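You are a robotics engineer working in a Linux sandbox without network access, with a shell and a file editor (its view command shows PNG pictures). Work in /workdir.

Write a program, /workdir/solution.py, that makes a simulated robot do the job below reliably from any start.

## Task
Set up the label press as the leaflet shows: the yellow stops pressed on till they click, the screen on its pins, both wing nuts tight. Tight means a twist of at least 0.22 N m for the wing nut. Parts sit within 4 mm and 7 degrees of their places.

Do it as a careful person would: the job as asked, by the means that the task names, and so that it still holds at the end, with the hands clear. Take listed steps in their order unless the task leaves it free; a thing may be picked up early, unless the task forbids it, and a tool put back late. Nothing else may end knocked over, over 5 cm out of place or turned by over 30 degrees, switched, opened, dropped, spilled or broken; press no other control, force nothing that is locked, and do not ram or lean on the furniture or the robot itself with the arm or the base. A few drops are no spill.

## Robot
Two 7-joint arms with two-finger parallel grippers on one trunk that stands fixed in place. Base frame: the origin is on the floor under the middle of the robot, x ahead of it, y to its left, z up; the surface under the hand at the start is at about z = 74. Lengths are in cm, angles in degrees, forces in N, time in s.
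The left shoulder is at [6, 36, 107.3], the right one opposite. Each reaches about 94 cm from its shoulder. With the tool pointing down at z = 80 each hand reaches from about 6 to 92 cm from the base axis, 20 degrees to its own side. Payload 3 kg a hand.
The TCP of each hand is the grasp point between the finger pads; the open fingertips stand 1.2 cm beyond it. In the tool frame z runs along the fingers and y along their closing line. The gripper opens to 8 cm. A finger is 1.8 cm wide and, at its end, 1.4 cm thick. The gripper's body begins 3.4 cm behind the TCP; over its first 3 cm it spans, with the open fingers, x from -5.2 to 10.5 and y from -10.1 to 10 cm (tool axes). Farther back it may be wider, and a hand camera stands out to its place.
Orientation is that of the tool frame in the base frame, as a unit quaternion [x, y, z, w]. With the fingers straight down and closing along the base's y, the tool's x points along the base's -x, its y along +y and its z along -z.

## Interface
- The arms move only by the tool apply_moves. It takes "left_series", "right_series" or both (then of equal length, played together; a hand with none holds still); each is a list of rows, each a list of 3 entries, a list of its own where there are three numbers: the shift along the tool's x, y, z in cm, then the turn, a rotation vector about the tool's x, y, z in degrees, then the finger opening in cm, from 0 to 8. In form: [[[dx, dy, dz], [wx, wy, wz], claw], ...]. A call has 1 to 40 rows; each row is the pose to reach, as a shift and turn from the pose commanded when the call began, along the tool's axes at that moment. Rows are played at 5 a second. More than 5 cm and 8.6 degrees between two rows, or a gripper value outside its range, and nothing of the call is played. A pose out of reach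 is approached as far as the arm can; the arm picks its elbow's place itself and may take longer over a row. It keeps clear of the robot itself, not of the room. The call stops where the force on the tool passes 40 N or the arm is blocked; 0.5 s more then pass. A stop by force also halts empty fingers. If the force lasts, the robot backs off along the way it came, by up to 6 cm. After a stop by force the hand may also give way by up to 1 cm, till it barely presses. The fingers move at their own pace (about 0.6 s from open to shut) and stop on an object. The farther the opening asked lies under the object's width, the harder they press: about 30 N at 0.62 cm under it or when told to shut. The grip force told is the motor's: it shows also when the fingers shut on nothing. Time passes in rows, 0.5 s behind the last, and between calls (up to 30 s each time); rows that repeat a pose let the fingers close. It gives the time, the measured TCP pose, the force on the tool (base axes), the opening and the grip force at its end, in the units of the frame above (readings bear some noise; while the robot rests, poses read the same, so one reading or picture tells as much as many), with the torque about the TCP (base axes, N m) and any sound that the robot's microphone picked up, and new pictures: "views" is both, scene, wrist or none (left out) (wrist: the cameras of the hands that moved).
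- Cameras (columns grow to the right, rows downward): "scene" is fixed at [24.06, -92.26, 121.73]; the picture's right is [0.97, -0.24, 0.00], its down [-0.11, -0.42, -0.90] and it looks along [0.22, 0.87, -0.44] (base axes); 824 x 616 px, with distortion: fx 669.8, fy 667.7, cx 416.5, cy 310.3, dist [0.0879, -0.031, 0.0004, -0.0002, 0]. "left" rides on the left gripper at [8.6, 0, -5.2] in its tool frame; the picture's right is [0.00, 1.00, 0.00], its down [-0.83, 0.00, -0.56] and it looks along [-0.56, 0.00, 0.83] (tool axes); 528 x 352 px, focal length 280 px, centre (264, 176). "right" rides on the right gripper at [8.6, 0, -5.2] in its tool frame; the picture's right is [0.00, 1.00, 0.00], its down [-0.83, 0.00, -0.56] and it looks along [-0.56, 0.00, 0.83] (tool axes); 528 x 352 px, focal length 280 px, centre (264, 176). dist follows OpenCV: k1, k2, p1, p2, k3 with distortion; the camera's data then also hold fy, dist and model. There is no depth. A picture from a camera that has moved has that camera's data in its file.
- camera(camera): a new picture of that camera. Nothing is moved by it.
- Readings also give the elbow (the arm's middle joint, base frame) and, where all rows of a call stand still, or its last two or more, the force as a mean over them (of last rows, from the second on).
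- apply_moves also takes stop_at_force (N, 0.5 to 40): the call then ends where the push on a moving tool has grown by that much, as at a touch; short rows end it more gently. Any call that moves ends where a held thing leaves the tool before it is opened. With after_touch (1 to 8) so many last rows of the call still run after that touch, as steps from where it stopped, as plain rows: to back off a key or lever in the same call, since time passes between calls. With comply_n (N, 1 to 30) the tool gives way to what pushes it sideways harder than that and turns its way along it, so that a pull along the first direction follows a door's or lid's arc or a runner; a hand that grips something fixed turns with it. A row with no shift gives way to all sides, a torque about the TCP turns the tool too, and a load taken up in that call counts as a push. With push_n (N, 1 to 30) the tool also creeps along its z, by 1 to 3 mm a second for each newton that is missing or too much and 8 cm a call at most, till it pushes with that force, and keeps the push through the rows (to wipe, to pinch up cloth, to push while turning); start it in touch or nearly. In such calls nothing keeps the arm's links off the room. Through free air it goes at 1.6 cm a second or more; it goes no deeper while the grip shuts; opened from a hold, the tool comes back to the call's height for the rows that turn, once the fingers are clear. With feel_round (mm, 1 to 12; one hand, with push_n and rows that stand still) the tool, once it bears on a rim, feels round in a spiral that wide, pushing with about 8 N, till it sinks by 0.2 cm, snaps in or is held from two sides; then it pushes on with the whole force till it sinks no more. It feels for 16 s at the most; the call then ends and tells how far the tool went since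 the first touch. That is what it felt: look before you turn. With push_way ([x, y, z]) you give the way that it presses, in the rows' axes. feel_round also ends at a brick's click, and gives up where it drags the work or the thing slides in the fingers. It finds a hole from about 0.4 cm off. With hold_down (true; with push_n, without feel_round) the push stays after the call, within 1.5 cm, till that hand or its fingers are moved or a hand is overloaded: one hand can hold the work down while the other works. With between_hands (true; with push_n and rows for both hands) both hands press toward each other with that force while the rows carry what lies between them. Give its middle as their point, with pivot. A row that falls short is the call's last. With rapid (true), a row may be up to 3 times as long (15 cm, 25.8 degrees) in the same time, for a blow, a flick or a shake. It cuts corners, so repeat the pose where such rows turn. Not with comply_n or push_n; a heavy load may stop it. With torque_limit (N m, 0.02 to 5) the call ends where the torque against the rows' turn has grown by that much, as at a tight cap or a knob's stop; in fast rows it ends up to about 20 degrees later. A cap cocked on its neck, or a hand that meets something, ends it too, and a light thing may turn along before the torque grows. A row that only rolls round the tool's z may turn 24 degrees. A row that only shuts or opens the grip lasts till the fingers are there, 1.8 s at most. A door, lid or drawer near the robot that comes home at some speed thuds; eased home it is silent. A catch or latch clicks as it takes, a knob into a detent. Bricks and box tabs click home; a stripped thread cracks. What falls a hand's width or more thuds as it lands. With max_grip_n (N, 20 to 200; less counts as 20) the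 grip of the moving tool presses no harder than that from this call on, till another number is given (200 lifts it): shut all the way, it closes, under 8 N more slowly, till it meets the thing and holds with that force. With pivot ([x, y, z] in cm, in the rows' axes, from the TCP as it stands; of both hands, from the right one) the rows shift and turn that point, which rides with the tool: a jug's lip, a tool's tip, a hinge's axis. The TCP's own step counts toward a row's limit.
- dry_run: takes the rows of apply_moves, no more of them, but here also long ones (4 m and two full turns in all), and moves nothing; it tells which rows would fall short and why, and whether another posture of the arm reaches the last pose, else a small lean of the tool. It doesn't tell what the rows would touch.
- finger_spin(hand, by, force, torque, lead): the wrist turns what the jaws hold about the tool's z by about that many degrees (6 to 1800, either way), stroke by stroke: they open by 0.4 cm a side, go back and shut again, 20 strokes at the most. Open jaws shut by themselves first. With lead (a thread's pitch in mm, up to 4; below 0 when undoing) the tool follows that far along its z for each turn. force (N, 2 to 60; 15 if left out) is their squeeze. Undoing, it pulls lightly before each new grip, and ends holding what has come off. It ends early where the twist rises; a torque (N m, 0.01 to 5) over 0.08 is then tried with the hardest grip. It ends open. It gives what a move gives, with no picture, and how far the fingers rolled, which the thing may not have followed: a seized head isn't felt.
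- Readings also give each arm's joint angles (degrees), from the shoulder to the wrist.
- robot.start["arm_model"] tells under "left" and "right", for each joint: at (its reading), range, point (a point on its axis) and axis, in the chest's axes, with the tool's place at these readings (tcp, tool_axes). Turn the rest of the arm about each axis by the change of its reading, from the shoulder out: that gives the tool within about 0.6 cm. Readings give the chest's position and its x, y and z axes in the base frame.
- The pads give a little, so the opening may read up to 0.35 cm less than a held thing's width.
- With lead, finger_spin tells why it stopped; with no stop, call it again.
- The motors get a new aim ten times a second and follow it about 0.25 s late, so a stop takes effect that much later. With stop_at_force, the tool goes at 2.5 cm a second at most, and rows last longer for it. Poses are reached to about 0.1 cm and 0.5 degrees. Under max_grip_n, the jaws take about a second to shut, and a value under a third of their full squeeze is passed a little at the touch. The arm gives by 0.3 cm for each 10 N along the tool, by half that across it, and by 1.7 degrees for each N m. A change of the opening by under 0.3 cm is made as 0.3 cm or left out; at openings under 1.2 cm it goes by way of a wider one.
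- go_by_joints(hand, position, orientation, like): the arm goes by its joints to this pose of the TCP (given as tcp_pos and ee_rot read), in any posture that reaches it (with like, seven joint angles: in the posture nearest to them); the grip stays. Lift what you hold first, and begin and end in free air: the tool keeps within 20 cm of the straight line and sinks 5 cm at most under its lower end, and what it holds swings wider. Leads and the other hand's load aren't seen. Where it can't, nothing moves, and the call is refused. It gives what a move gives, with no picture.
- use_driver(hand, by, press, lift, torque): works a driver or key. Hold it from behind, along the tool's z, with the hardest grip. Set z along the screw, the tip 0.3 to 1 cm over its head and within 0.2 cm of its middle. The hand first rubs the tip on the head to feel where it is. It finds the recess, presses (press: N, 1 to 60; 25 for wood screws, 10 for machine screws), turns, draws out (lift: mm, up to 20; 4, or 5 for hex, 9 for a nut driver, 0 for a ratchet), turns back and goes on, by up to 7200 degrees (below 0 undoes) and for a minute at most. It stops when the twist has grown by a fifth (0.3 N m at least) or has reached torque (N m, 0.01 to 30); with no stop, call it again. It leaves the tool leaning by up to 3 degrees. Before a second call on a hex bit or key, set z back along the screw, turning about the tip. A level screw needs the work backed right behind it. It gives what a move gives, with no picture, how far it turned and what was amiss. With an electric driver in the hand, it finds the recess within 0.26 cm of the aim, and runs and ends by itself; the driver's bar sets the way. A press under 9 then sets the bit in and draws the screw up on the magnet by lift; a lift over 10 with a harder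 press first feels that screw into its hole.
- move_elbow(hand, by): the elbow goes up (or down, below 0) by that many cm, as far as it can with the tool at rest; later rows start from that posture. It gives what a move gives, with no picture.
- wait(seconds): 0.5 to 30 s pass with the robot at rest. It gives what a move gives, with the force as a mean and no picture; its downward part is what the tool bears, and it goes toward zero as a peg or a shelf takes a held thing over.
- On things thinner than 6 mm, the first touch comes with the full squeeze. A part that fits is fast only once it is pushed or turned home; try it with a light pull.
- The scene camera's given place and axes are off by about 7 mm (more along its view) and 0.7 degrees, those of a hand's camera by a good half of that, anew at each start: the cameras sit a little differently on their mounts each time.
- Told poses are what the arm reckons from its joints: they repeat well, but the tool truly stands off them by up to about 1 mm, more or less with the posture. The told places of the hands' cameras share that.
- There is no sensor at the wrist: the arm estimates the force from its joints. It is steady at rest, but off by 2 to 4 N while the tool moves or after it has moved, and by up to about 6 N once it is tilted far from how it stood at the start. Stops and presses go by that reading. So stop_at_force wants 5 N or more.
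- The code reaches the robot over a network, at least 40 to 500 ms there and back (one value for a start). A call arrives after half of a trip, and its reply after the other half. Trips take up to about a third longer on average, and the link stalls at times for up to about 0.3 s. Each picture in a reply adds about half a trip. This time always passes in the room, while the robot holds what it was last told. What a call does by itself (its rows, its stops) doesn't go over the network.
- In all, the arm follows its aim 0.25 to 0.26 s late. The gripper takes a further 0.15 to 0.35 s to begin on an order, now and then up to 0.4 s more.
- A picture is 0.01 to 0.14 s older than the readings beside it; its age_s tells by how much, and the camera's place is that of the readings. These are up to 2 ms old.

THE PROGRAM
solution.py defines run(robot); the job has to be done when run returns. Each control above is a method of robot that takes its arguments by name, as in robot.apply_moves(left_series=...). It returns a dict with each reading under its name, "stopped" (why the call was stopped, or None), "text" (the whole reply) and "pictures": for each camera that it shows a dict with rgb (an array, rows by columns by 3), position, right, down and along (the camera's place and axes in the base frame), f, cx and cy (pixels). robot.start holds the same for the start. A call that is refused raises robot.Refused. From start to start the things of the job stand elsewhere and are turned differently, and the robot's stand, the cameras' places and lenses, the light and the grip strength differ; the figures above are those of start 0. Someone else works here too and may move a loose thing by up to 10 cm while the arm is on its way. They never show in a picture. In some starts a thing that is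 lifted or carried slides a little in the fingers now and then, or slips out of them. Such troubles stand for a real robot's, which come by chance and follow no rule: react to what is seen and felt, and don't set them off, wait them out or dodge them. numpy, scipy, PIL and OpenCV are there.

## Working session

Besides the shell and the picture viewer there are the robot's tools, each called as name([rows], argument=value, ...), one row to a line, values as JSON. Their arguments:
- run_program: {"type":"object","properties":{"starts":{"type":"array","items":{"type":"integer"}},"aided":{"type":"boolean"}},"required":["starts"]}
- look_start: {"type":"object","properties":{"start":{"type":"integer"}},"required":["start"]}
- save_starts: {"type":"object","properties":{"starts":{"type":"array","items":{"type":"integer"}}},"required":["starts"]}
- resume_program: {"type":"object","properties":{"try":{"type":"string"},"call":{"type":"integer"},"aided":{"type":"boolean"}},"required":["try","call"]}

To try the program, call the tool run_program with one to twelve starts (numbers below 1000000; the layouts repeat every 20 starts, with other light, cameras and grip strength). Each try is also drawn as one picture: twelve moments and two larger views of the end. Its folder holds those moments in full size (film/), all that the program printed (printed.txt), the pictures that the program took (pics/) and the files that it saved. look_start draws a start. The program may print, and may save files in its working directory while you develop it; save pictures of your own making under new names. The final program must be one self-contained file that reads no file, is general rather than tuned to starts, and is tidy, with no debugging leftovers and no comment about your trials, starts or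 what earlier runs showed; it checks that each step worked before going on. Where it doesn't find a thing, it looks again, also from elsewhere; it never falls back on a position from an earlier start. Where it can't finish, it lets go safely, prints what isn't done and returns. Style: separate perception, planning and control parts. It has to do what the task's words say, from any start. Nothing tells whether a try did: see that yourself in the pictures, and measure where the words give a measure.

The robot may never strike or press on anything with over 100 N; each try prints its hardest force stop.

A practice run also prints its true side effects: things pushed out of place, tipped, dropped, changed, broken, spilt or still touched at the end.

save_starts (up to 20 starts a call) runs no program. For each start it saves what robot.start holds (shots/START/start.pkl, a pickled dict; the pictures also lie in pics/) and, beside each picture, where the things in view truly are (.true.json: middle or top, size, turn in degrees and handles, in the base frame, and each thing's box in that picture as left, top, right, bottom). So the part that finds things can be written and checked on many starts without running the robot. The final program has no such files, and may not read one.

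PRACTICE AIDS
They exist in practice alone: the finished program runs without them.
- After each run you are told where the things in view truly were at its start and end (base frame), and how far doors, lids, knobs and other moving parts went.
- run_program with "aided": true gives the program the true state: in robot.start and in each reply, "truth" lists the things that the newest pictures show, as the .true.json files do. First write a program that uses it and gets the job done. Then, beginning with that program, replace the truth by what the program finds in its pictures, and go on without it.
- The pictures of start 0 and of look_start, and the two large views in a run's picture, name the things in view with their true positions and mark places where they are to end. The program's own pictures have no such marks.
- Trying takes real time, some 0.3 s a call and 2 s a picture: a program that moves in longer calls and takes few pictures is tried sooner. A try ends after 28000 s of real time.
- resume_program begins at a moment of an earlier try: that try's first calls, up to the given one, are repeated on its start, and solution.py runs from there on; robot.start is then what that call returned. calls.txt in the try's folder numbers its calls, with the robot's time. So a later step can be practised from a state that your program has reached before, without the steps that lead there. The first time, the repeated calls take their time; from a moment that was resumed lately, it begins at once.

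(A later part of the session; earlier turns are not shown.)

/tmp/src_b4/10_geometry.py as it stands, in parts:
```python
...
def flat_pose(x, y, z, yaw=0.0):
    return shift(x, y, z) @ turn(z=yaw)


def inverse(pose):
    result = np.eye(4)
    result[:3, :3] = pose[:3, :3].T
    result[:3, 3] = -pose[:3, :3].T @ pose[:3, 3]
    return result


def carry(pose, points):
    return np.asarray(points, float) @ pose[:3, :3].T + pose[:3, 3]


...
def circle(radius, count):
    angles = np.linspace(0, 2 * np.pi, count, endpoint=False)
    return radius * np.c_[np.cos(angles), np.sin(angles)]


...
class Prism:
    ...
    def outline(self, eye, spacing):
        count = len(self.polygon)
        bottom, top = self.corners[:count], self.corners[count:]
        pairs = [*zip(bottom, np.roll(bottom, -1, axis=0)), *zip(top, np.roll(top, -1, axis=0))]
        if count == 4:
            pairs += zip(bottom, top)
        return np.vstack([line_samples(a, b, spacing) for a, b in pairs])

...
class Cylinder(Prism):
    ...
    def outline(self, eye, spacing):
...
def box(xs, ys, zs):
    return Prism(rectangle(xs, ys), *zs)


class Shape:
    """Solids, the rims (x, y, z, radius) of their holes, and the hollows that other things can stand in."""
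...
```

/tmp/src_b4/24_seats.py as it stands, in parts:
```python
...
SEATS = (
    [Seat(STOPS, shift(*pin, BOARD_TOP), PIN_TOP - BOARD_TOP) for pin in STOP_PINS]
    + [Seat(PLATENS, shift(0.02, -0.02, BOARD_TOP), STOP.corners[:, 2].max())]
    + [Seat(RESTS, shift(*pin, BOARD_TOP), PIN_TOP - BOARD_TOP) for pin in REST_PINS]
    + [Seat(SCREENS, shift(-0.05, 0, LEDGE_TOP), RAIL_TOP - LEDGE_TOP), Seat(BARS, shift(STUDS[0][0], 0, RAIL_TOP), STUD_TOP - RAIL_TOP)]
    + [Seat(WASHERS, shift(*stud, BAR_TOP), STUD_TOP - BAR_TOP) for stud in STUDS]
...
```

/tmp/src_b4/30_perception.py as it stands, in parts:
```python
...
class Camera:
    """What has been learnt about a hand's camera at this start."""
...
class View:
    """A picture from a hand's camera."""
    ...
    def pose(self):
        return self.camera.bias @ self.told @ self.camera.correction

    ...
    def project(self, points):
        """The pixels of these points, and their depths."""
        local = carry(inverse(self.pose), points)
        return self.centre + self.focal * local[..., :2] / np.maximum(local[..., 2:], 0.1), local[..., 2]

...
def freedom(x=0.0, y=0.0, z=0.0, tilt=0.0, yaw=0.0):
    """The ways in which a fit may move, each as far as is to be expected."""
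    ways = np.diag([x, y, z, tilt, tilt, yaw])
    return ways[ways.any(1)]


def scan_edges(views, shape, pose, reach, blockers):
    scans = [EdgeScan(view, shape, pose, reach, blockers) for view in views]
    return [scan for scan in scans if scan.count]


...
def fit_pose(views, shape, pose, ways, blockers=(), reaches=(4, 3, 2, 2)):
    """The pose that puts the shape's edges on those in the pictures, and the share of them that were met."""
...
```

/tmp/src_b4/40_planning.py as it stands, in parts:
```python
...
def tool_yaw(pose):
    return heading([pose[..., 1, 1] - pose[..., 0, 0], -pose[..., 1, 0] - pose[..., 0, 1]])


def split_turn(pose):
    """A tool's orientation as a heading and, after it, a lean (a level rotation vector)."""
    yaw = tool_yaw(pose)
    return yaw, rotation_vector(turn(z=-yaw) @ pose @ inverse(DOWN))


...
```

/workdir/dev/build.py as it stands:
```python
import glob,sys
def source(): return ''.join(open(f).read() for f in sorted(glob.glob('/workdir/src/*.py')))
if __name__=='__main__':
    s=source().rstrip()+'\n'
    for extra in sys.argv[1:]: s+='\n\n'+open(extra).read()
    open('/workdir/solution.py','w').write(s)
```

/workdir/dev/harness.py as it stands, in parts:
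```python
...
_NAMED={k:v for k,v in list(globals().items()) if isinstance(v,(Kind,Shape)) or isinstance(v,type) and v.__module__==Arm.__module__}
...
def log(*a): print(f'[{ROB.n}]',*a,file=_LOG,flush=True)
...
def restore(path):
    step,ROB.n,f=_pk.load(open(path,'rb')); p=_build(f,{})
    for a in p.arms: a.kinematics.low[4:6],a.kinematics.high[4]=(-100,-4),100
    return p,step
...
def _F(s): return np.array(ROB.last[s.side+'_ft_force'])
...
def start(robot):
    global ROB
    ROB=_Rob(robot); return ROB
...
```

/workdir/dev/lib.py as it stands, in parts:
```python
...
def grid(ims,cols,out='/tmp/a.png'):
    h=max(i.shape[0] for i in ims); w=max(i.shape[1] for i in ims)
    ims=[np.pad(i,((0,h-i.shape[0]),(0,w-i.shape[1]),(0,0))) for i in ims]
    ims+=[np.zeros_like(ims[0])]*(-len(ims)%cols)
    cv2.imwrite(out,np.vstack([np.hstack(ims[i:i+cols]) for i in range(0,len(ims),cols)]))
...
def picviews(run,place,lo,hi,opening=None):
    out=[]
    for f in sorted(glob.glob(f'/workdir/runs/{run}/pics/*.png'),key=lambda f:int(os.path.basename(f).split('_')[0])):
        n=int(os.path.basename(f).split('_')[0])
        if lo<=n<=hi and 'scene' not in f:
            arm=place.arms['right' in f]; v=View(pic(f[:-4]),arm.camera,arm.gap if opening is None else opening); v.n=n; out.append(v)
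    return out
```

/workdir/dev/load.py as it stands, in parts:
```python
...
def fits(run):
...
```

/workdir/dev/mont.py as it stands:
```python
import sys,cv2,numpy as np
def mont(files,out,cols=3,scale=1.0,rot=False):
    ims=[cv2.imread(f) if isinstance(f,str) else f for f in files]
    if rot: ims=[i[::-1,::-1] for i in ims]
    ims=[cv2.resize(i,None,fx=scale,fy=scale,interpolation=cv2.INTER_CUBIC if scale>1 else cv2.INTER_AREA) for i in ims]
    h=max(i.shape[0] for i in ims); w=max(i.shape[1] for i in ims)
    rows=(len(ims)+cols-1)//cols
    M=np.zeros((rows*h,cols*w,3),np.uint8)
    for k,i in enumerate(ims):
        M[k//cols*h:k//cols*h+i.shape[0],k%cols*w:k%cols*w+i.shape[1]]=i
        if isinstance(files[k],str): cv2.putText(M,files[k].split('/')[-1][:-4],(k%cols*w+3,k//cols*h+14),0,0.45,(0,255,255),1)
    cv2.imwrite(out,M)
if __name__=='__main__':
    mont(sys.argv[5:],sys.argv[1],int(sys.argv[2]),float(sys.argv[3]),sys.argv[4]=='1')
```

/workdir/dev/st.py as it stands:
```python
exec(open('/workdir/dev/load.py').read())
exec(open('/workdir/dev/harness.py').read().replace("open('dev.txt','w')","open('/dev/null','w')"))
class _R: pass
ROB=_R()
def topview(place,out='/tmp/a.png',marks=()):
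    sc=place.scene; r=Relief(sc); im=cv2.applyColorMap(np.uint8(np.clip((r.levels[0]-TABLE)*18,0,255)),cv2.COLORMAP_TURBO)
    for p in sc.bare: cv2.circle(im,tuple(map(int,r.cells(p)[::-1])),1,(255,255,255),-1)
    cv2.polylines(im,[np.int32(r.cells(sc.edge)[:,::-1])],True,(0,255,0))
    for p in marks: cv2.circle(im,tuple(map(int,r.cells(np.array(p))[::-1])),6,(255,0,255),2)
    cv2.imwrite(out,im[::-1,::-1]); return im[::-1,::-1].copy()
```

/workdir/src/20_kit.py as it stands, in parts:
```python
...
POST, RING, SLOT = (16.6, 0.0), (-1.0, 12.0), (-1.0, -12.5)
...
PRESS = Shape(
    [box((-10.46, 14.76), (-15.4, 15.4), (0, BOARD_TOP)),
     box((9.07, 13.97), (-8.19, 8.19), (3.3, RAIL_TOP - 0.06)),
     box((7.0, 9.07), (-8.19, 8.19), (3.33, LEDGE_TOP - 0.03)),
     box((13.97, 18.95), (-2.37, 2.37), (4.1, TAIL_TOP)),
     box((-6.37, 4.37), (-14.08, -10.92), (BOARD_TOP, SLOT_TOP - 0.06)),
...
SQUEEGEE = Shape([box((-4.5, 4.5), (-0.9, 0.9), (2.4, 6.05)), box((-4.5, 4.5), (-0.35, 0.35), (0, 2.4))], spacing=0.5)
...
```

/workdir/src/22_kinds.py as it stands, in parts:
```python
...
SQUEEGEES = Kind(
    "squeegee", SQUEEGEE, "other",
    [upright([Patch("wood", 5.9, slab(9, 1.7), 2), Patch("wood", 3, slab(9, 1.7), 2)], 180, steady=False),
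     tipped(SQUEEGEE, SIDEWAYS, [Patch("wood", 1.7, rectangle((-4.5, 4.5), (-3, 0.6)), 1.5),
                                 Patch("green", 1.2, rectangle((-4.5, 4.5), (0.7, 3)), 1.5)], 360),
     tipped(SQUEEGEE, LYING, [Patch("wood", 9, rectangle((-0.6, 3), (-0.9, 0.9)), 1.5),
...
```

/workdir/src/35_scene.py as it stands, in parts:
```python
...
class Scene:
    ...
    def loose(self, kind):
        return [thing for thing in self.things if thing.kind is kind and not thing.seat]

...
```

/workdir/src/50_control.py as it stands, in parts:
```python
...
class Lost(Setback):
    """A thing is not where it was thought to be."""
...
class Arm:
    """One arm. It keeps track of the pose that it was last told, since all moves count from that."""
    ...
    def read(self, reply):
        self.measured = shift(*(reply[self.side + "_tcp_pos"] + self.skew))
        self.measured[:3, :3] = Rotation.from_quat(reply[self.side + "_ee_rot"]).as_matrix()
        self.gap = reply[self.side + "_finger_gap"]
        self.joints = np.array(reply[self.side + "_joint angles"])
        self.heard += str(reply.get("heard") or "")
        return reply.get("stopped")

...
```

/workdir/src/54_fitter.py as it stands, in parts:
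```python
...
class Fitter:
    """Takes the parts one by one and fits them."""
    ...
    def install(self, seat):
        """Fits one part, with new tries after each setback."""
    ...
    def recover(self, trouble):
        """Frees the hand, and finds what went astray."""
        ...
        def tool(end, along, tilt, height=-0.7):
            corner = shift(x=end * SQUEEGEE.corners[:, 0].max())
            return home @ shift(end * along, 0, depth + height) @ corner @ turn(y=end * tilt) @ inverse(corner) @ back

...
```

```bash
cd /workdir && ls shots/0 shots/0/pics start0/pics 2>/dev/null | head -30; python3 - <<'E'
import json,glob
for f in glob.glob('/workdir/shots/0/**/*.true.json',recursive=True):
    d=json.load(open(f)); d=d if isinstance(d,list) else d.get('things',d)
    for t in d:
        if 'squee' in t.get('name','') or 'slot' in t.get('name',''): print(f[-24:],t)
E
cat dev/x_seat.py; cat dev/show.sh; grep -n "squeegee" -A14 runs/04[0-4]*/dev.txt | grep -E "FINAL|lower|confirm" | grep -A6 "squeegee.*FINAL" | grep -B1 confirm | grep lower | cut -c1-130 | tail -22
```

```text
shots/0:
pics
start.pkl

shots/0/pics:
000_left.json
000_left.png
000_left.true.json
000_right.json
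000_right.png
000_right.true.json
000_scene.json
000_scene.png
000_scene.true.json

start0/pics:
000_left.json
000_left.png
000_right.json
000_right.png
000_scene.json
000_scene.png
pics/000_scene.true.json {'name': 'squeegee', 'centre': [43.8, -30.6, 77.0], 'size': [1.8, 9.0, 6.1], 'yaw': 18.0, 'tilt': 0, 'foot_top_z': [74.0, 80.1], 'box': [416, 389, 470, 471]}
pics/000_right.true.json {'name': 'squeegee', 'centre': [43.8, -30.6, 77.0], 'size': [1.8, 9.0, 6.1], 'yaw': 18.0, 'tilt': 0, 'foot_top_z': [74.0, 80.1]}
/pics/000_left.true.json {'name': 'squeegee', 'centre': [43.8, -30.6, 77.0], 'size': [1.8, 9.0, 6.1], 'yaw': 18.0, 'tilt': 0, 'foot_top_z': [74.0, 80.1]}
def run(robot):
    robot=start(robot)
    place,first=restore(open('/workdir/dev/resume.txt').read().strip())
    f=Fitter(place); ROB.cap=ROB.n+130
    try: f.install(SEATS[first]); print('done')
    except Setback as e: log('FAILED',e)
    except KeyboardInterrupt: print('cap')
show () 
{ 
    awk -v a=$2 -v b=$3 '{n=substr($1,2)+0} n>=a && n<=b' runs/$1/dev.txt | cut -c1-${4:-170}
}
runs/040_start31/dev.txt-272-[695] lower 8.0 short 0.15 miss [0.03 0.04] F [-0.2 -0.4  0. ]
runs/040_start32/dev.txt-265-[655] lower 8.0 short 0.22 miss [ 0.02 -0.  ] F [-0.5 -0.4  4.7]
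runs/040_start34/dev.txt-227-[604] lower 8.0 short 0.11 miss [-0.07  0.07] F [-5.7  0.8  3.7]
runs/040_start39/dev.txt-272-[663] lower 8.0 short 0.15 miss [0.05 0.02] F [1.9 2.1 3.3]
runs/041_start42/dev.txt-208-[567] lower 8.0 short 0.16 miss [0.02 0.03] F [0.6 1.6 1.7]
runs/041_start43/dev.txt-226-[607] lower 8.0 short 0.23 miss [0.18 0.05] F [ 1.8 -0.7  5.2]
runs/041_start44/dev.txt-251-[659] lower 8.0 short 0.12 miss [0.12 0.04] F [-0.7 -0.1  2.4]
runs/041_start45/dev.txt-270-[675] lower 8.0 short 0.19 miss [0.03 0.04] F [-1.4  0.2  0.2]
runs/043_start46/dev.txt-211-[582] lower 8.0 short 0.05 miss [ 0.01 -0.07] F [-0.6  0.  -0.7]
runs/043_start47/dev.txt-230-[624] lower 8.0 short 0.25 miss [-0.05  0.03] F [-5.2 -2.   3.9]
runs/043_start48/dev.txt-216-[593] lower 8.0 short 0.10 miss [ 0.07 -0.01] F [ 3.  -1.   1.4]
runs/043_start73/dev.txt-229-[615] lower 8.0 short 0.07 miss [0.02 0.03] F [-1.4  0.5  2.2]
runs/043_start80/dev.txt-251-[704] lower 8.0 short 0.15 miss [0.09 0.03] F [4.  1.4 0.4]
runs/044_start49/dev.txt-231-[599] lower 8.0 short 0.18 miss [0.04 0.02] F [ 3.7 -0.7  2.2]
runs/044_start50/dev.txt-260-[669] lower 8.0 short 0.02 miss [0.   0.01] F [-0.3  0.5  0.5]
runs/044_start55/dev.txt-412-[1057] lower 8.0 short 0.14 miss [0.04 0.05] F [0.1 0.1 5.8]
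runs/044_start56/dev.txt-258-[668] lower 18 short 0.26 miss [ 0.12 -0.01] F [ 4.7 -0.1  5.2]
runs/044_start57/dev.txt-217-[600] lower 8.0 short 0.07 miss [-0.05 -0.02] F [-1.7 -0.5  4. ]
runs/044_start58/dev.txt-209-[576] lower 8.0 short 0.07 miss [-0.01 -0.07] F [-1.4 -1.5 -0.4]
```

```bash
cd /workdir && cat dev/x_lost.py; ls runs/044_start55 | tr '\n' ' '; sed -n '788,812p' runs/044_start55/calls.txt | cut -c1-220; cat dev/lib.py | head -60
```

```text
def run(robot):
    robot=start(robot)
    place,first=restore(open('/workdir/dev/resume.txt').read().strip())
    f=Fitter(place); ROB.cap=ROB.n+130
    t=place.scene.loose(SEATS[first].kind)[0]; f.recover(Lost(t))
    try: f.install(SEATS[first]); print('done')
    except Setback as e: log('FAILED',e)
    except KeyboardInterrupt: print('cap')
calls.txt dev.txt film film.png fits.pkl pics printed.txt solution.py state_118.pkl state_164.pkl state_211.pkl state_231.pkl state_248.pkl state_265.pkl state_282.pkl state_302.pkl state_323.pkl state_342.pkl state_426.pkl state_54.pkl state_551.pkl state_569.pkl state_586.pkl state_615.pkl 788 2067.4 s apply_moves
789 2068.2 s apply_moves
790 2069.4 s apply_moves
791 2071.2 s apply_moves
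792 2072.6 s apply_moves
793 2072.7 s camera
794 2075.6 s apply_moves
795 2075.6 s camera
796 2079.5 s apply_moves
797 2080.7 s apply_moves
798 2080.7 s camera
799 2087.6 s apply_moves
800 2087.7 s camera
801 2091.0 s apply_moves
802 2091.0 s camera
803 2092.6 s apply_moves
804 2093.6 s apply_moves
805 2096.6 s apply_moves
806 2100.7 s apply_moves
807 2102.6 s apply_moves
808 2105.7 s apply_moves
809 2108.7 s apply_moves
810 2111.2 s apply_moves
811 2113.6 s apply_moves
812 2114.6 s apply_moves
import glob,json,os
exec(open('/workdir/dev/st.py').read())
def srch(run,n):
    f,tr=pickle.load(open(f'/workdir/runs/{run}/search_{n}.pkl','rb'))
    return _build(f,{})
def grid(ims,cols,out='/tmp/a.png'):
    h=max(i.shape[0] for i in ims); w=max(i.shape[1] for i in ims)
    ims=[np.pad(i,((0,h-i.shape[0]),(0,w-i.shape[1]),(0,0))) for i in ims]
    ims+=[np.zeros_like(ims[0])]*(-len(ims)%cols)
    cv2.imwrite(out,np.vstack([np.hstack(ims[i:i+cols]) for i in range(0,len(ims),cols)]))
def crops(run,lo,hi,point,half=3.2,size=260,cols=5,maxn=15,near=40):
    ims=[]
    for f in sorted(glob.glob(f'/workdir/runs/{run}/pics/*.png'),key=lambda f:int(os.path.basename(f).split('_')[0])):
        n=int(os.path.basename(f).split('_')[0])
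        if not lo<=n<=hi or 'scene' in f: continue
        j=json.load(open(f[:-4]+'.json')); j=j.get('camera',j) if 'position' not in j else j
        d=np.array(point)-j['position']; z=d@j['along']
        if not 3<z<near: continue
        F=j.get('f',j.get('fx',280)); u=j.get('cx',264)+F*(d@j['right'])/z; v=j.get('cy',176)+F*(d@j['down'])/z; s=size/2/(F*half/z)
        if not(0<u<528 and 0<v<352): continue
        im=cv2.warpAffine(cv2.imread(f),np.array([[s,0,size/2-s*u],[0,s,size/2-s*v]]),(size,size),flags=cv2.INTER_CUBIC)
        cv2.putText(im,f'{n} y{heading(j["along"]):.0f} d{z:.0f}',(3,14),0,.5,(0,0,255),1); ims.append(im)
    ims=ims if len(ims)<=maxn else [ims[int(i)] for i in np.linspace(0,len(ims)-1,maxn)]
    grid(ims,cols)
def picviews(run,place,lo,hi,opening=None):
    out=[]
    for f in sorted(glob.glob(f'/workdir/runs/{run}/pics/*.png'),key=lambda f:int(os.path.basename(f).split('_')[0])):
        n=int(os.path.basename(f).split('_')[0])
        if lo<=n<=hi and 'scene' not in f:
            arm=place.arms['right' in f]; v=View(pic(f[:-4]),arm.camera,arm.gap if opening is None else opening); v.n=n; out.append(v)
    return out
```

```bash
cd /workdir && cat > dev/x_sq.py <<'E'
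_ON=[0]
_play=Arm.play
def _tr(arm):
    ROB.camera(camera=arm.side)
    t=[t for t in ROB.truth if t['name']=='squeegee']
    return t[0] if t else None
def _pl(s,poses,**o):
    r=_play(s,poses,**o)
    if _ON[0]:
        F=_F(s); t=_tr(s); L=FIT.load
        b=carry(s.measured@L.pose,SQUEEGEE.middle) if L else None
        log('   play',len(poses),o.get('stop_at_force'),o.get('feel_round'),str(r)[:26],'| tool',s.measured[:3,3],f'p {split_turn(s.measured)[1][1]:.1f} y {tool_yaw(s.measured):.1f}','bel',b,'true',t and (t['centre'],t['yaw'],t['tilt'],t['foot_top_z']),'F',F)
    return r
Arm.play=_pl
_ins=Fitter.insert
def _i(s,*a):
    _ON[0]=1
    try: return _ins(s,*a)
    finally: _ON[0]=0
Fitter.insert=_i
def run(robot):
    global FIT
    robot=start(robot)
    place,first=restore(open('/workdir/dev/resume.txt').read().strip())
    for a in place.arms: a.read(robot.start); a.pose=a.measured.copy(); a.opening=min(8,a.gap)
    FIT=f=Fitter(place); ROB.cap=ROB.n+170
    place.working=place.arms[1]
    log('slot',carry(place.scene.press,(*SLOT,0)))
    t=place.scene.loose(SQUEEGEES)[0]; f.recover(Lost(t,np.array([69.,-26,76])))
    try: f.install(SEATS[first]); print('done'); log(_tr(place.working))
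    except Setback as e: log('FAILED',e)
    except KeyboardInterrupt: print('cap')
E
echo /workdir/runs/044_start55/state_615.pkl > dev/resume.txt; python3 dev/build.py dev/harness.py dev/x_sq.py
```

```text
(no output)
```

resume_program(try="044_start55", call=791, aided=true)

```text
start 55: the program ran to its end; ended at 2117 s after 30 calls; force stops 0; side effects: none; picture: runs/045_start55/film.png
truly, at the start (base frame, cm): white platen middle [63.8, 51.4, 75.0], turned 168.0 degrees; rubber screen rest middle [64.4, -8.4, 75.1], turned 10.0 degrees; rubber screen rest middle [32.5, -13.6, 75.1], turned -32.0 degrees; printing screen middle [57.9, 28.8, 75.0], turned -97.0 degrees; clamp bar middle [58.6, -29.8, 75.5], turned -76.0 degrees; thick washer middle [59.9, -41.1, 75.3], turned -76.0 degrees; counterweight middle [39.7, 25.7, 74.6], turned 75.0 degrees; thick washer middle [61.2, -46.3, 75.3], turned -76.0 degrees; counterweight middle [45.9, 51.9, 74.6], turned 82.0 degrees; squeegee middle [66.8, -44.9, 75.7], turned -166.0 degrees; ink pot middle [36.3, 37.9, 76.8], turned 92.0 degrees; yellow lay stop middle [43.6, -23.0, 74.7], turned -135.0 degrees; yellow lay stop middle [63.1, -12.1, 74.7], turned -104.0 degrees; yellow lay stop middle [31.3, 6.7, 74.7], turned 51.0 degrees; wing nut middle [49.5, -20.5, 74.7], turned 17.0 degrees; wing nut middle [42.4, -15.3, 74.7], turned 154.0 degrees
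truly, at the end (base frame, cm): white platen middle [46.9, 2.0, 76.5], turned 90.0 degrees; rubber screen rest middle [39.0, -3.1, 76.6], turned 26.0 degrees; rubber screen rest middle [39.0, 7.0, 76.6], turned -33.0 degrees; printing screen middle [47.0, 2.0, 78.8], turned -90.0 degrees; clamp bar middle [57.0, 2.0, 80.1], turned 90.0 degrees; thick washer middle [57.0, 7.0, 80.5], turned 0.0 degrees; counterweight middle [63.6, 2.1, 80.4], turned 90.0 degrees; thick washer middle [57.0, -3.0, 80.5], turned -90.0 degrees; counterweight middle [63.6, 2.1, 79.2], turned 82.0 degrees; squeegee middle [45.9, -10.5, 78.9], turned 90.0 degrees; ink pot middle [46.0, 14.2, 78.3], turned 16.0 degrees; yellow lay stop middle [50.0, 5.7, 76.6], turned 168.0 degrees; wing nut middle [57.0, 7.0, 81.7], turned 24.0 degrees; wing nut middle [57.0, -3.0, 81.7], turned 16.0 degrees; hinged press rail middle [58.6, 2.0, 78.5], turned to -0.0 degrees (shut 0.0, open 35.0); slotted block middle [47.5, -36.5, 75.5], turned -90.0 degrees
truly, parts that move: hinged press rail turns from 0 (shut) to 35 (open) degrees: -0 at the start, -0 to -0 on the way, -0 at the end
done
```

```bash
cd /workdir; cat runs/045*/dev.txt | cut -c1-230 | sed -E 's/ +/ /g' | head -70
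```

```text
[615] slot [ 45.96 -10.5 74. ]
[619] look_near squeegee [ 69. -26. 76.] True [array([ 68.95, -26.01, 77.03])]
[619] next_transfer squeegee right [ 68.9 -26. 79.4] yaw 0 pitch 0 c0 -> [ 46. -10.5 80.9] yaw -0 pitch 0 c0 FINAL
[621] recheck squeegee q 0.51 cert 0.0 [ 68.91 -26. 77.03] [68.9, -26.0, 77.0]
[624] lower 8.0 short 0.05 miss [-0.03 0.04] F [ 1.2 -1.7 1.5]
[625] set_opening 0.0 gap 1.77 grip 28.9
[626] take in hand off nominal [-0.07 0.03 0.05]
[632] play 3 None None None | tool [ 45.93 -10.47 83.96] p -0.3 y -0.6 bel [ 46.01 -10.46 81.54] true ([45.8, -10.5, 81.9], 89.0, 1, [78.8, 84.9]) F [ 1.4 1. -1. ]
[634] play 2 None None None | tool [ 45.65 -10.55 84.31] p -7.1 y -0.1 bel [ 46.02 -10.5 81.91] true ([45.8, -10.5, 82.3], 90.0, 7, [78.7, 85.8]) F [1.2 0.4 0.6]
[636] play 12 8.0 None None | tool [ 45.67 -10.56 83.21] p -7.0 y -0.2 bel [ 46.03 -10.51 80.81] true ([45.8, -10.5, 81.1], 90.0, 7, [77.6, 84.7]) F [-0.2 -1. 0. ]
[636] lower 8.0 short -0.05 miss [-0.04 -0.01] F [-0.2 -1. 0. ]
[638] play 18 25 None None | tool [ 45.84 -10.53 82.44] p -0.2 y -0.2 bel [ 45.92 -10.49 80.02] true ([45.8, -10.5, 80.4], 90.0, 2, [77.2, 83.5]) F [ 0.7 -0.2 0.2]
[640] play 18 8.0 None None | tool [ 45.88 -10.54 81.1 ] p 0.2 y -0.2 bel [ 45.94 -10.5 78.68] true ([45.9, -10.5, 79.0], 90.0, 1, [75.9, 82.2]) F [ 1.1 -1.6 5.5]
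[640] lower 8.0 short 0.14 miss [-0.02 0.01] F [ 1.1 -1.6 5.5]
[644] confirm True [(0.67, array([ 0. , -0.02]))]
[645] {'name': 'squeegee', 'centre': [45.9, -10.5, 78.9], 'size': [1.8, 9.0, 6.1], 'yaw': 90.0, 'tilt': 0, 'foot_top_z': [75.9, 82.0]}
```

```bash
cd /workdir; ls runs/045_start55/pics | grep png | tr '\n' ' '; python3 - <<'E'
import glob,cv2,numpy as np
fs=sorted(glob.glob('/workdir/runs/045_start55/pics/*right.png'))
print(len(fs))
ims=[cv2.imread(f) for f in fs[3:9]]
for i,f in zip(ims,fs[3:9]): cv2.putText(i,f[-16:],(3,14),0,.5,(0,0,255),1)
cv2.imwrite('/tmp/a.png',np.vstack([np.hstack(ims[:3]),np.hstack(ims[3:])]))
E
```

```text
854_right.png 856_right.png 858_right.png 860_right.png 863_right.png 866_right.png 868_right.png 870_right.png 872_right.png 874_right.png 876_right.png 878_right.png 882_right.png 883_right.png 14
```

View /tmp/a.png

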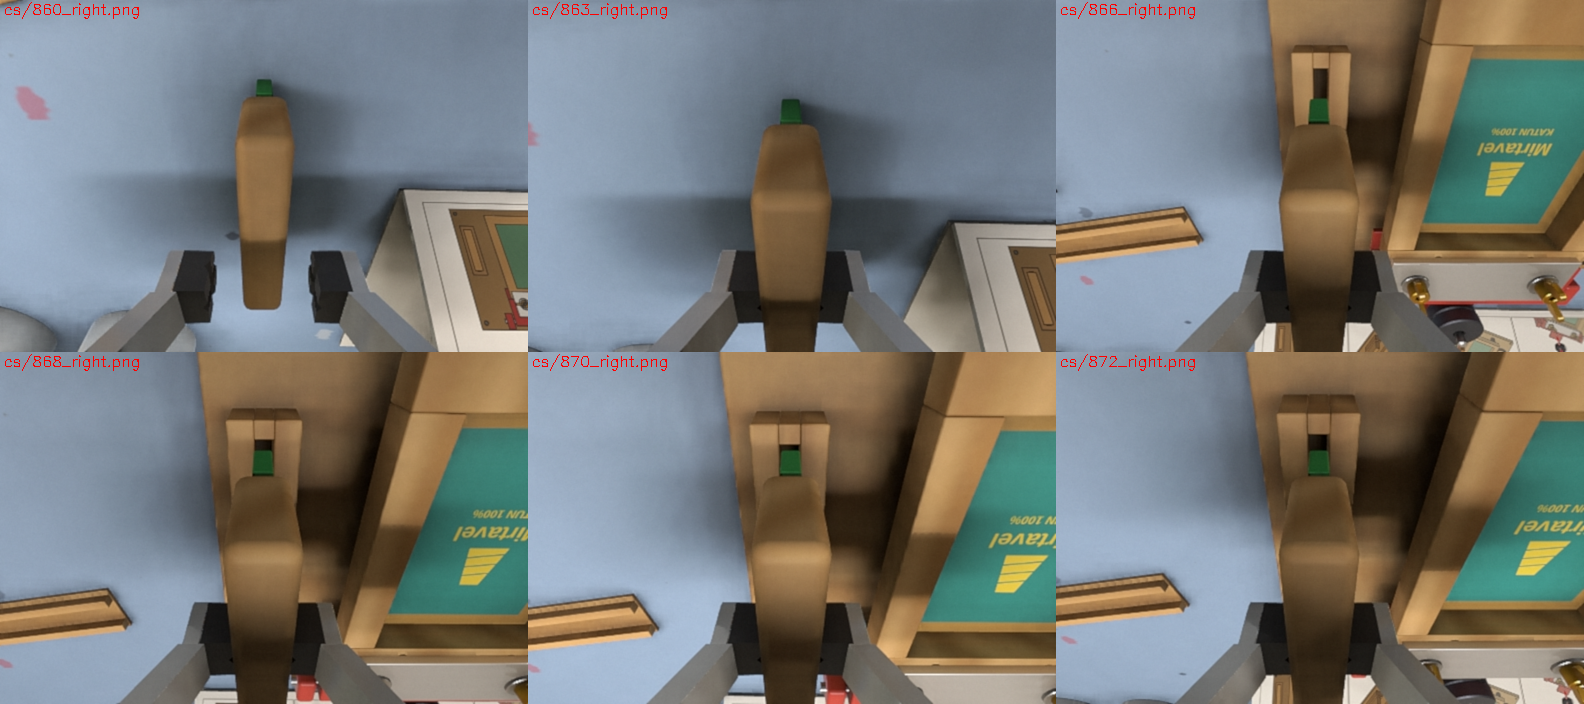

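```bash
cd /workdir && cat dev/st.py | head -30; cat > /tmp/s1.py <<'E'
exec(open('/workdir/dev/lib.py').read())
import pickle
place,_=restore('/workdir/runs/044_start55/state_615.pkl')
vs=picviews('045_start55',place,858,868,2.0)
P=flat_pose(68.9,-26.0,74,0)
ims=[]
for v in vs[:3]:
    print(v.n,v.tool[:3,3])
    im=cv2.resize(v.rgb[...,::-1].copy(),None,fx=3,fy=3,interpolation=cv2.INTER_CUBIC)
    for p in carry(P,SQUEEGEE.outline(carry(inverse(P),v.pose[:3,3]))[:,:3]):
        px=v.project(p)[0]; cv2.circle(im,tuple(np.int32((px+.5)*3)),1,(0,0,255),-1)
    ims.append(im[150:1056,570:1020])
    print('  ',[ (x[0][:3,3],round(x[1],2)) for x in [fit_pose([v],SQUEEGEE,P,freedom(.2,.2,z,yaw=2),(),(6,4,3,2)) for z in (0,.3)]])
cv2.imwrite('/tmp/a.png',np.hstack(ims))
E
python3 /tmp/s1.py
```

```text
exec(open('/workdir/dev/load.py').read())
exec(open('/workdir/dev/harness.py').read().replace("open('dev.txt','w')","open('/dev/null','w')"))
class _R: pass
ROB=_R()
def topview(place,out='/tmp/a.png',marks=()):
    sc=place.scene; r=Relief(sc); im=cv2.applyColorMap(np.uint8(np.clip((r.levels[0]-TABLE)*18,0,255)),cv2.COLORMAP_TURBO)
    for p in sc.bare: cv2.circle(im,tuple(map(int,r.cells(p)[::-1])),1,(255,255,255),-1)
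    cv2.polylines(im,[np.int32(r.cells(sc.edge)[:,::-1])],True,(0,255,0))
    for p in marks: cv2.circle(im,tuple(map(int,r.cells(np.array(p))[::-1])),6,(255,0,255),2)
    cv2.imwrite(out,im[::-1,::-1]); return im[::-1,::-1].copy()
858 [ 69.01 -25.99  85.38]
   [(array([ 68.91, -26.02,  74.  ]), 0.49), (array([ 68.98, -26.  ,  73.67]), 0.72)]
860 [ 68.94 -26.05  81.78]
   [(array([ 68.91, -25.95,  74.  ]), 0.45), (array([ 69.03, -26.  ,  73.6 ]), 0.73)]
863 [ 69.   -25.98  79.12]
   [(array([ 68.91, -26.03,  74.  ]), 0.43), (array([ 69.05, -25.94,  73.69]), 0.64)]
```

View /tmp/a.png

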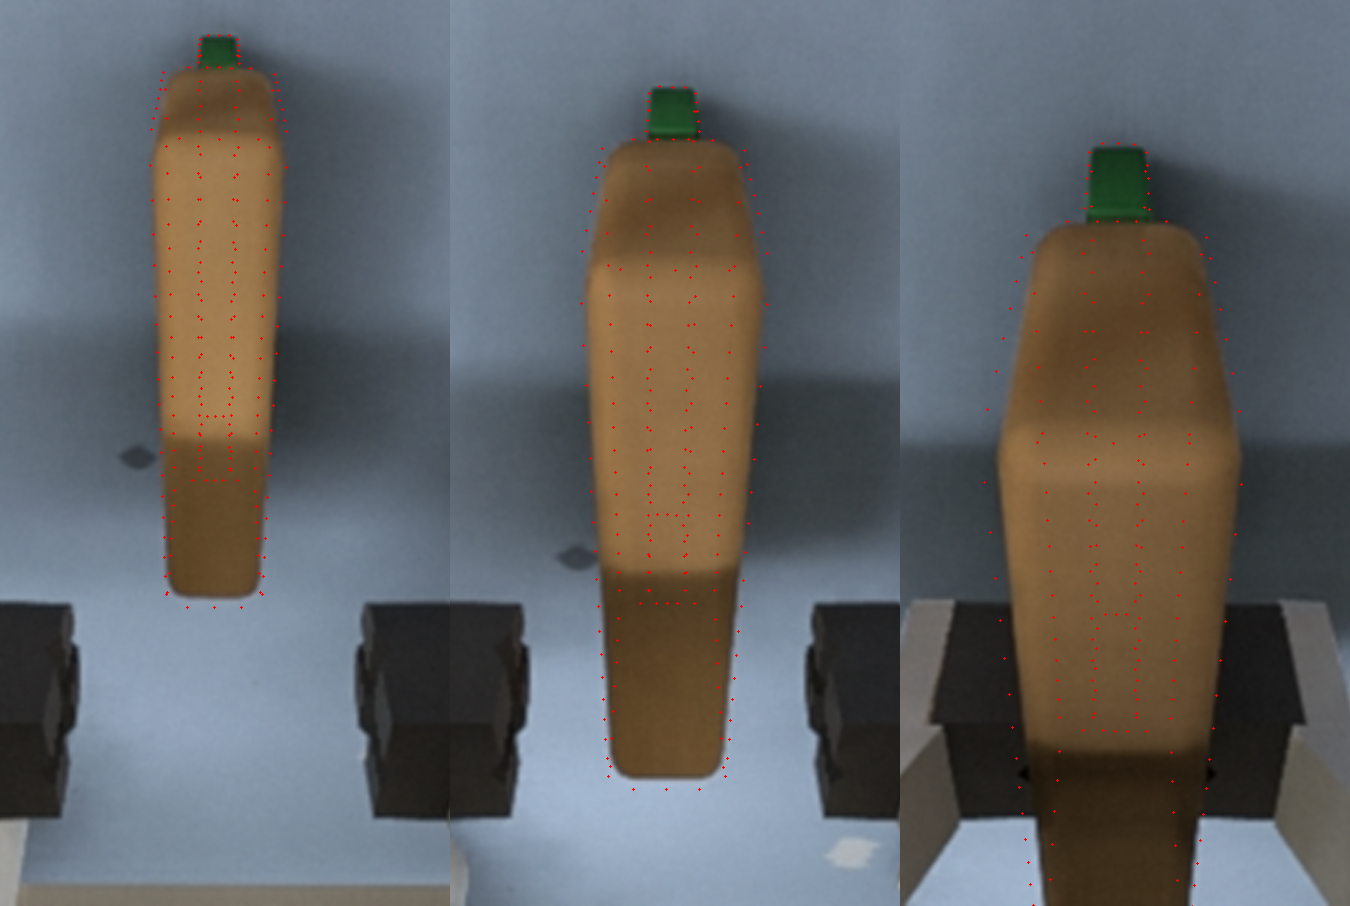

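```bash
cd /workdir && sed -n '/^def fits/,/^def /p' dev/lib.py dev/st.py dev/load.py | head -30; cat > /tmp/s2.py <<'E'
exec(open('/workdir/dev/lib.py').read())
import pickle,re
def rd(run):
    f=open(f'/workdir/runs/{run}/fits.pkl','rb')
    while True:
        try: yield pickle.load(f)
        except EOFError: return
def mk(v):
    c=Camera(); c.correction,c.bias=v[2],v[3]; w=View(v[0],c,v[1]); w.load=[(_NAMED[s],p) for s,p in v[4]]; return w
out=[]
for d in sorted(glob.glob('/workdir/runs/04[0134]_*')):
    run=os.path.basename(d); log_=open(d+'/dev.txt').read().splitlines()
    X=[x for x in rd(run) if x[1] in('SQUEEGEE','PRESS')]
    for i,x in enumerate(X):
        if x[1]=='PRESS' and x[2][-1][4] and x[2][-1][4][0][0]=='SQUEEGEE':
            n=x[0]; L=[l for l in log_ if n<=int(l[1:l.index(']')])<=n+14]
            ok='MISS' if any('MISSED' in l for l in L[:6]) else 'ok'
            take=[y for y in X[:i] if y[1]=='SQUEEGEE' and len(y[2])==2][-1]
            j=[k for k,y in enumerate(X) if y is take][0]
            out.append((run,n,ok,x,take,X[j+2]))
pickle.dump(out,open('/tmp/sq.pkl','wb')); print(len(out))
E
python3 /tmp/s2.py; cat > /tmp/s3.py <<'E'
exec(open('/workdir/dev/lib.py').read())
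import pickle
def mk(v):
    c=Camera(); c.correction,c.bias=v[2],v[3]; w=View(v[0],c,v[1]); w.load=[(_NAMED[s],p) for s,p in v[4]]; return w
D=pickle.load(open('/tmp/sq.pkl','rb'))
E
cat > /tmp/s4.py <<'E'
exec(open('/tmp/s3.py').read())
BL=Shape([box((-4.5,4.5),(-.35,.35),(0,2.2))],spacing=.12)
HD=Shape([SQUEEGEE.solids[0]])
SL=Shape([PRESS.solids[4],PRESS.solids[5]],spacing=.15)
for run,n,ok,x,take,grip in D:
    vs=[mk(v) for v in x[2]]; v=vs[-1]; L=v.load[0][1]; P=x[4][0]
    inh=inverse(v.tool)@L
    way=np.r_[L[:3,1]*.2,0,0,0][None]
    v.load=[]
    b,qb=fit_pose([v],BL,L,way,[(HD,L)],(4,3,2,2)); db=(b-L)[:3,3]@v.tool[:3,1]
    s,qs=fit_pose([v],SL,P,way,[(SQUEEGEE,L)],(4,3,2,2)); ds=(s-P)[:3,3]@v.tool[:3,1]
    e=np.sign(inh[0,0])
    print(run[4:],n,ok,f'dz {take[4][0][2,3]-take[3][2,3]:.2f} pitch {split_turn(v.tool)[1][1]:.0f} inhand y near {carry(inh,(4.5*e,0,0))[1]:.3f} far {carry(inh,(-4.5*e,0,0))[1]:.3f} blade {db:.3f} q{qb:.2f} slot {ds:.3f} q{qs:.2f} diff {db-ds:.3f}')
E
python3 /tmp/s4.py
```

```text
def fits(run):
    out=[]; f=open(glob.glob(f'/workdir/runs/{run}*/fits.pkl')[0],'rb')
    while True:
        try: n,sh,vs,p0,(p,q),bl=pickle.load(f)
        except EOFError: return out
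        views=[]
        for pic_,op,c,b,ld in vs:
            cam=Camera(); cam.correction,cam.bias=c,b; v=View(pic_,cam,op); v.load=[(globals()[s],T) for s,T in ld]; views.append(v)
        out.append(dict(n=n,name=sh,shape=globals()[sh],views=views,start=p0,pose=p,q=q,blockers=[(globals()[s],T) for s,T in bl]))
def pics_near(run,xy,r=3):
27
start31 690 ok dz -0.26 pitch 0 inhand y near -0.020 far -0.026 blade -0.005 q0.94 slot 0.024 q0.84 diff -0.029
start32 650 ok dz -0.32 pitch -0 inhand y near 0.002 far -0.021 blade -0.000 q0.98 slot 0.030 q0.97 diff -0.030
start34 599 ok dz -0.35 pitch 0 inhand y near -0.017 far 0.012 blade -0.023 q0.78 slot -0.016 q0.82 diff -0.007
start39 658 ok dz -0.36 pitch -0 inhand y near -0.019 far -0.035 blade -0.009 q0.96 slot 0.036 q0.82 diff -0.046
start42 562 ok dz -0.24 pitch 0 inhand y near 0.044 far -0.123 blade -0.031 q0.98 slot 0.015 q0.91 diff -0.046
start43 601 ok dz -0.34 pitch -0 inhand y near 0.009 far -0.050 blade -0.026 q0.34 slot 0.060 q0.91 diff -0.086
start44 654 ok dz -0.35 pitch -0 inhand y near -0.014 far 0.036 blade -0.013 q0.78 slot 0.027 q0.95 diff -0.040
start45 670 ok dz -0.20 pitch -0 inhand y near -0.009 far -0.064 blade -0.024 q1.00 slot 0.011 q0.75 diff -0.035
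start46 577 ok dz -0.32 pitch 0 inhand y near 0.023 far 0.022 blade -0.001 q0.83 slot -0.030 q0.84 diff 0.030
start47 587 MISS dz -0.31 pitch -0 inhand y near -0.018 far -0.005 blade -0.025 q0.35 slot 0.048 q0.70 diff -0.073
start47 619 ok dz -0.32 pitch -0 inhand y near -0.028 far -0.016 blade 0.039 q0.63 slot -0.006 q0.81 diff 0.045
start48 588 ok dz -0.38 pitch 0 inhand y near -0.040 far 0.009 blade 0.008 q0.96 slot 0.012 q0.88 diff -0.004
start73 610 ok dz -0.08 pitch -38 inhand y near -0.010 far -0.010 blade -0.001 q0.59 slot -0.005 q0.60 diff 0.004
start80 699 ok dz -0.32 pitch 0 inhand y near 0.010 far 0.027 blade -0.038 q1.00 slot 0.030 q0.87 diff -0.068
start49 594 ok dz -0.28 pitch -0 inhand y near -0.004 far -0.015 blade 0.002 q0.94 slot 0.011 q0.97 diff -0.009
start50 633 MISS dz -0.36 pitch 0 inhand y near -0.007 far 0.022 blade -0.046 q0.32 slot 0.015 q0.91 diff -0.061
start50 664 ok dz -0.31 pitch 0 inhand y near -0.008 far -0.027 blade 0.004 q0.84 slot -0.043 q0.72 diff 0.046
start55 733 MISS dz -0.39 pitch 0 inhand y near 0.010 far 0.014 blade 0.026 q0.85 slot 0.021 q0.89 diff 0.005
start55 802 MISS dz -0.39 pitch -0 inhand y near 0.013 far 0.002 blade -0.032 q0.27 slot -0.022 q0.80 diff -0.010
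start55 835 MISS dz -0.21 pitch -0 inhand y near 0.015 far -0.033 blade -0.017 q0.33 slot 0.013 q0.97 diff -0.030
start55 868 MISS dz -0.33 pitch -0 inhand y near 0.002 far 0.058 blade 0.000 q0.00 slot -0.015 q0.37 diff 0.015
start55 900 MISS dz -0.31 pitch -0 inhand y near 0.012 far 0.055 blade 0.000 q0.00 slot 0.012 q0.45 diff -0.012
start55 953 MISS dz -0.36 pitch -0 inhand y near 0.033 far 0.012 blade -0.001 q0.41 slot -0.006 q0.82 diff 0.005
start55 1051 ok dz -0.23 pitch -0 inhand y near -0.026 far 0.122 blade 0.016 q0.98 slot 0.021 q0.87 diff -0.004
start56 662 ok dz -0.37 pitch -0 inhand y near 0.022 far -0.051 blade 0.002 q0.60 slot 0.017 q0.82 diff -0.015
start57 595 ok dz -0.26 pitch 20 inhand y near -0.037 far 0.023 blade -0.000 q1.00 slot 0.026 q0.85 diff -0.026
start58 571 ok dz -0.27 pitch 20 inhand y near 0.016 far 0.005 blade 0.000 q1.00 slot 0.014 q0.93 diff -0.014
```

```bash
cd /workdir && cat > /tmp/s5.py <<'E'
exec(open('/tmp/s3.py').read())
ims=[]
for run,n,ok,x,take,grip in D:
    if ok=='ok' and n not in(664,1051,601): continue
    v=mk(x[2][-1]); L=v.load[0][1]; v.load=[]
    im=cv2.resize(v.rgb[...,::-1].copy(),None,fx=2.5,fy=2.5,interpolation=cv2.INTER_CUBIC)
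    for s in scan_edges([v],SQUEEGEE,L,1,()):
        for px in s.pixels: cv2.circle(im,tuple(np.int32((px+.5)*2.5)),2,(0,0,255),-1)
    im=im[100:600,530:790].copy(); cv2.putText(im,f'{run[4:]} {n} {ok}',(3,14),0,.5,(255,255,255),1); ims.append(im)
    g=mk(grip[2][0]); print(run,n,ok,'grip fit moved',(inverse(g.tool)@grip[4][0]-inverse(g.tool)@grip[3])[:3,3],round(grip[4][1],2),'take',(take[4][0]-take[3])[:3,3],round(take[4][1],2))
grid(ims,6)
E
python3 /tmp/s5.py
```

```text
041_start43 601 ok grip fit moved [ 0.01 -0.02 -0.  ] 0.67 take [-0.    0.14 -0.34] 0.72
043_start47 587 MISS grip fit moved [-0.   -0.01 -0.  ] 0.71 take [-0.01  0.06 -0.31] 0.73
044_start50 633 MISS grip fit moved [0.01 0.01 0.  ] 0.63 take [-0.02 -0.03 -0.36] 0.72
044_start50 664 ok grip fit moved [-0.06 -0.02  0.  ] 0.69 take [ 0.1   0.02 -0.31] 0.69
044_start55 733 MISS grip fit moved [-0.01  0.01  0.  ] 0.57 take [ 0.03  0.12 -0.39] 0.73
044_start55 802 MISS grip fit moved [ 0.    0.01 -0.  ] 0.67 take [-0.02  0.03 -0.39] 0.71
044_start55 835 MISS grip fit moved [ 0.28 -0.01  0.  ] 0.49 take [-0.1  -0.03 -0.21] 0.39
044_start55 868 MISS grip fit moved [-0.    0.03 -0.  ] 0.3 take [ 0.04  0.03 -0.33] 0.47
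044_start55 900 MISS grip fit moved [-0.    0.03 -0.  ] 0.29 take [-0.36 -0.02 -0.31] 0.44
044_start55 953 MISS grip fit moved [-0.    0.02 -0.  ] 0.75 take [-0.05 -0.01 -0.36] 0.72
044_start55 1051 ok grip fit moved [0.01 0.05 0.  ] 0.65 take [ 0.06 -0.03 -0.23] 0.69
```

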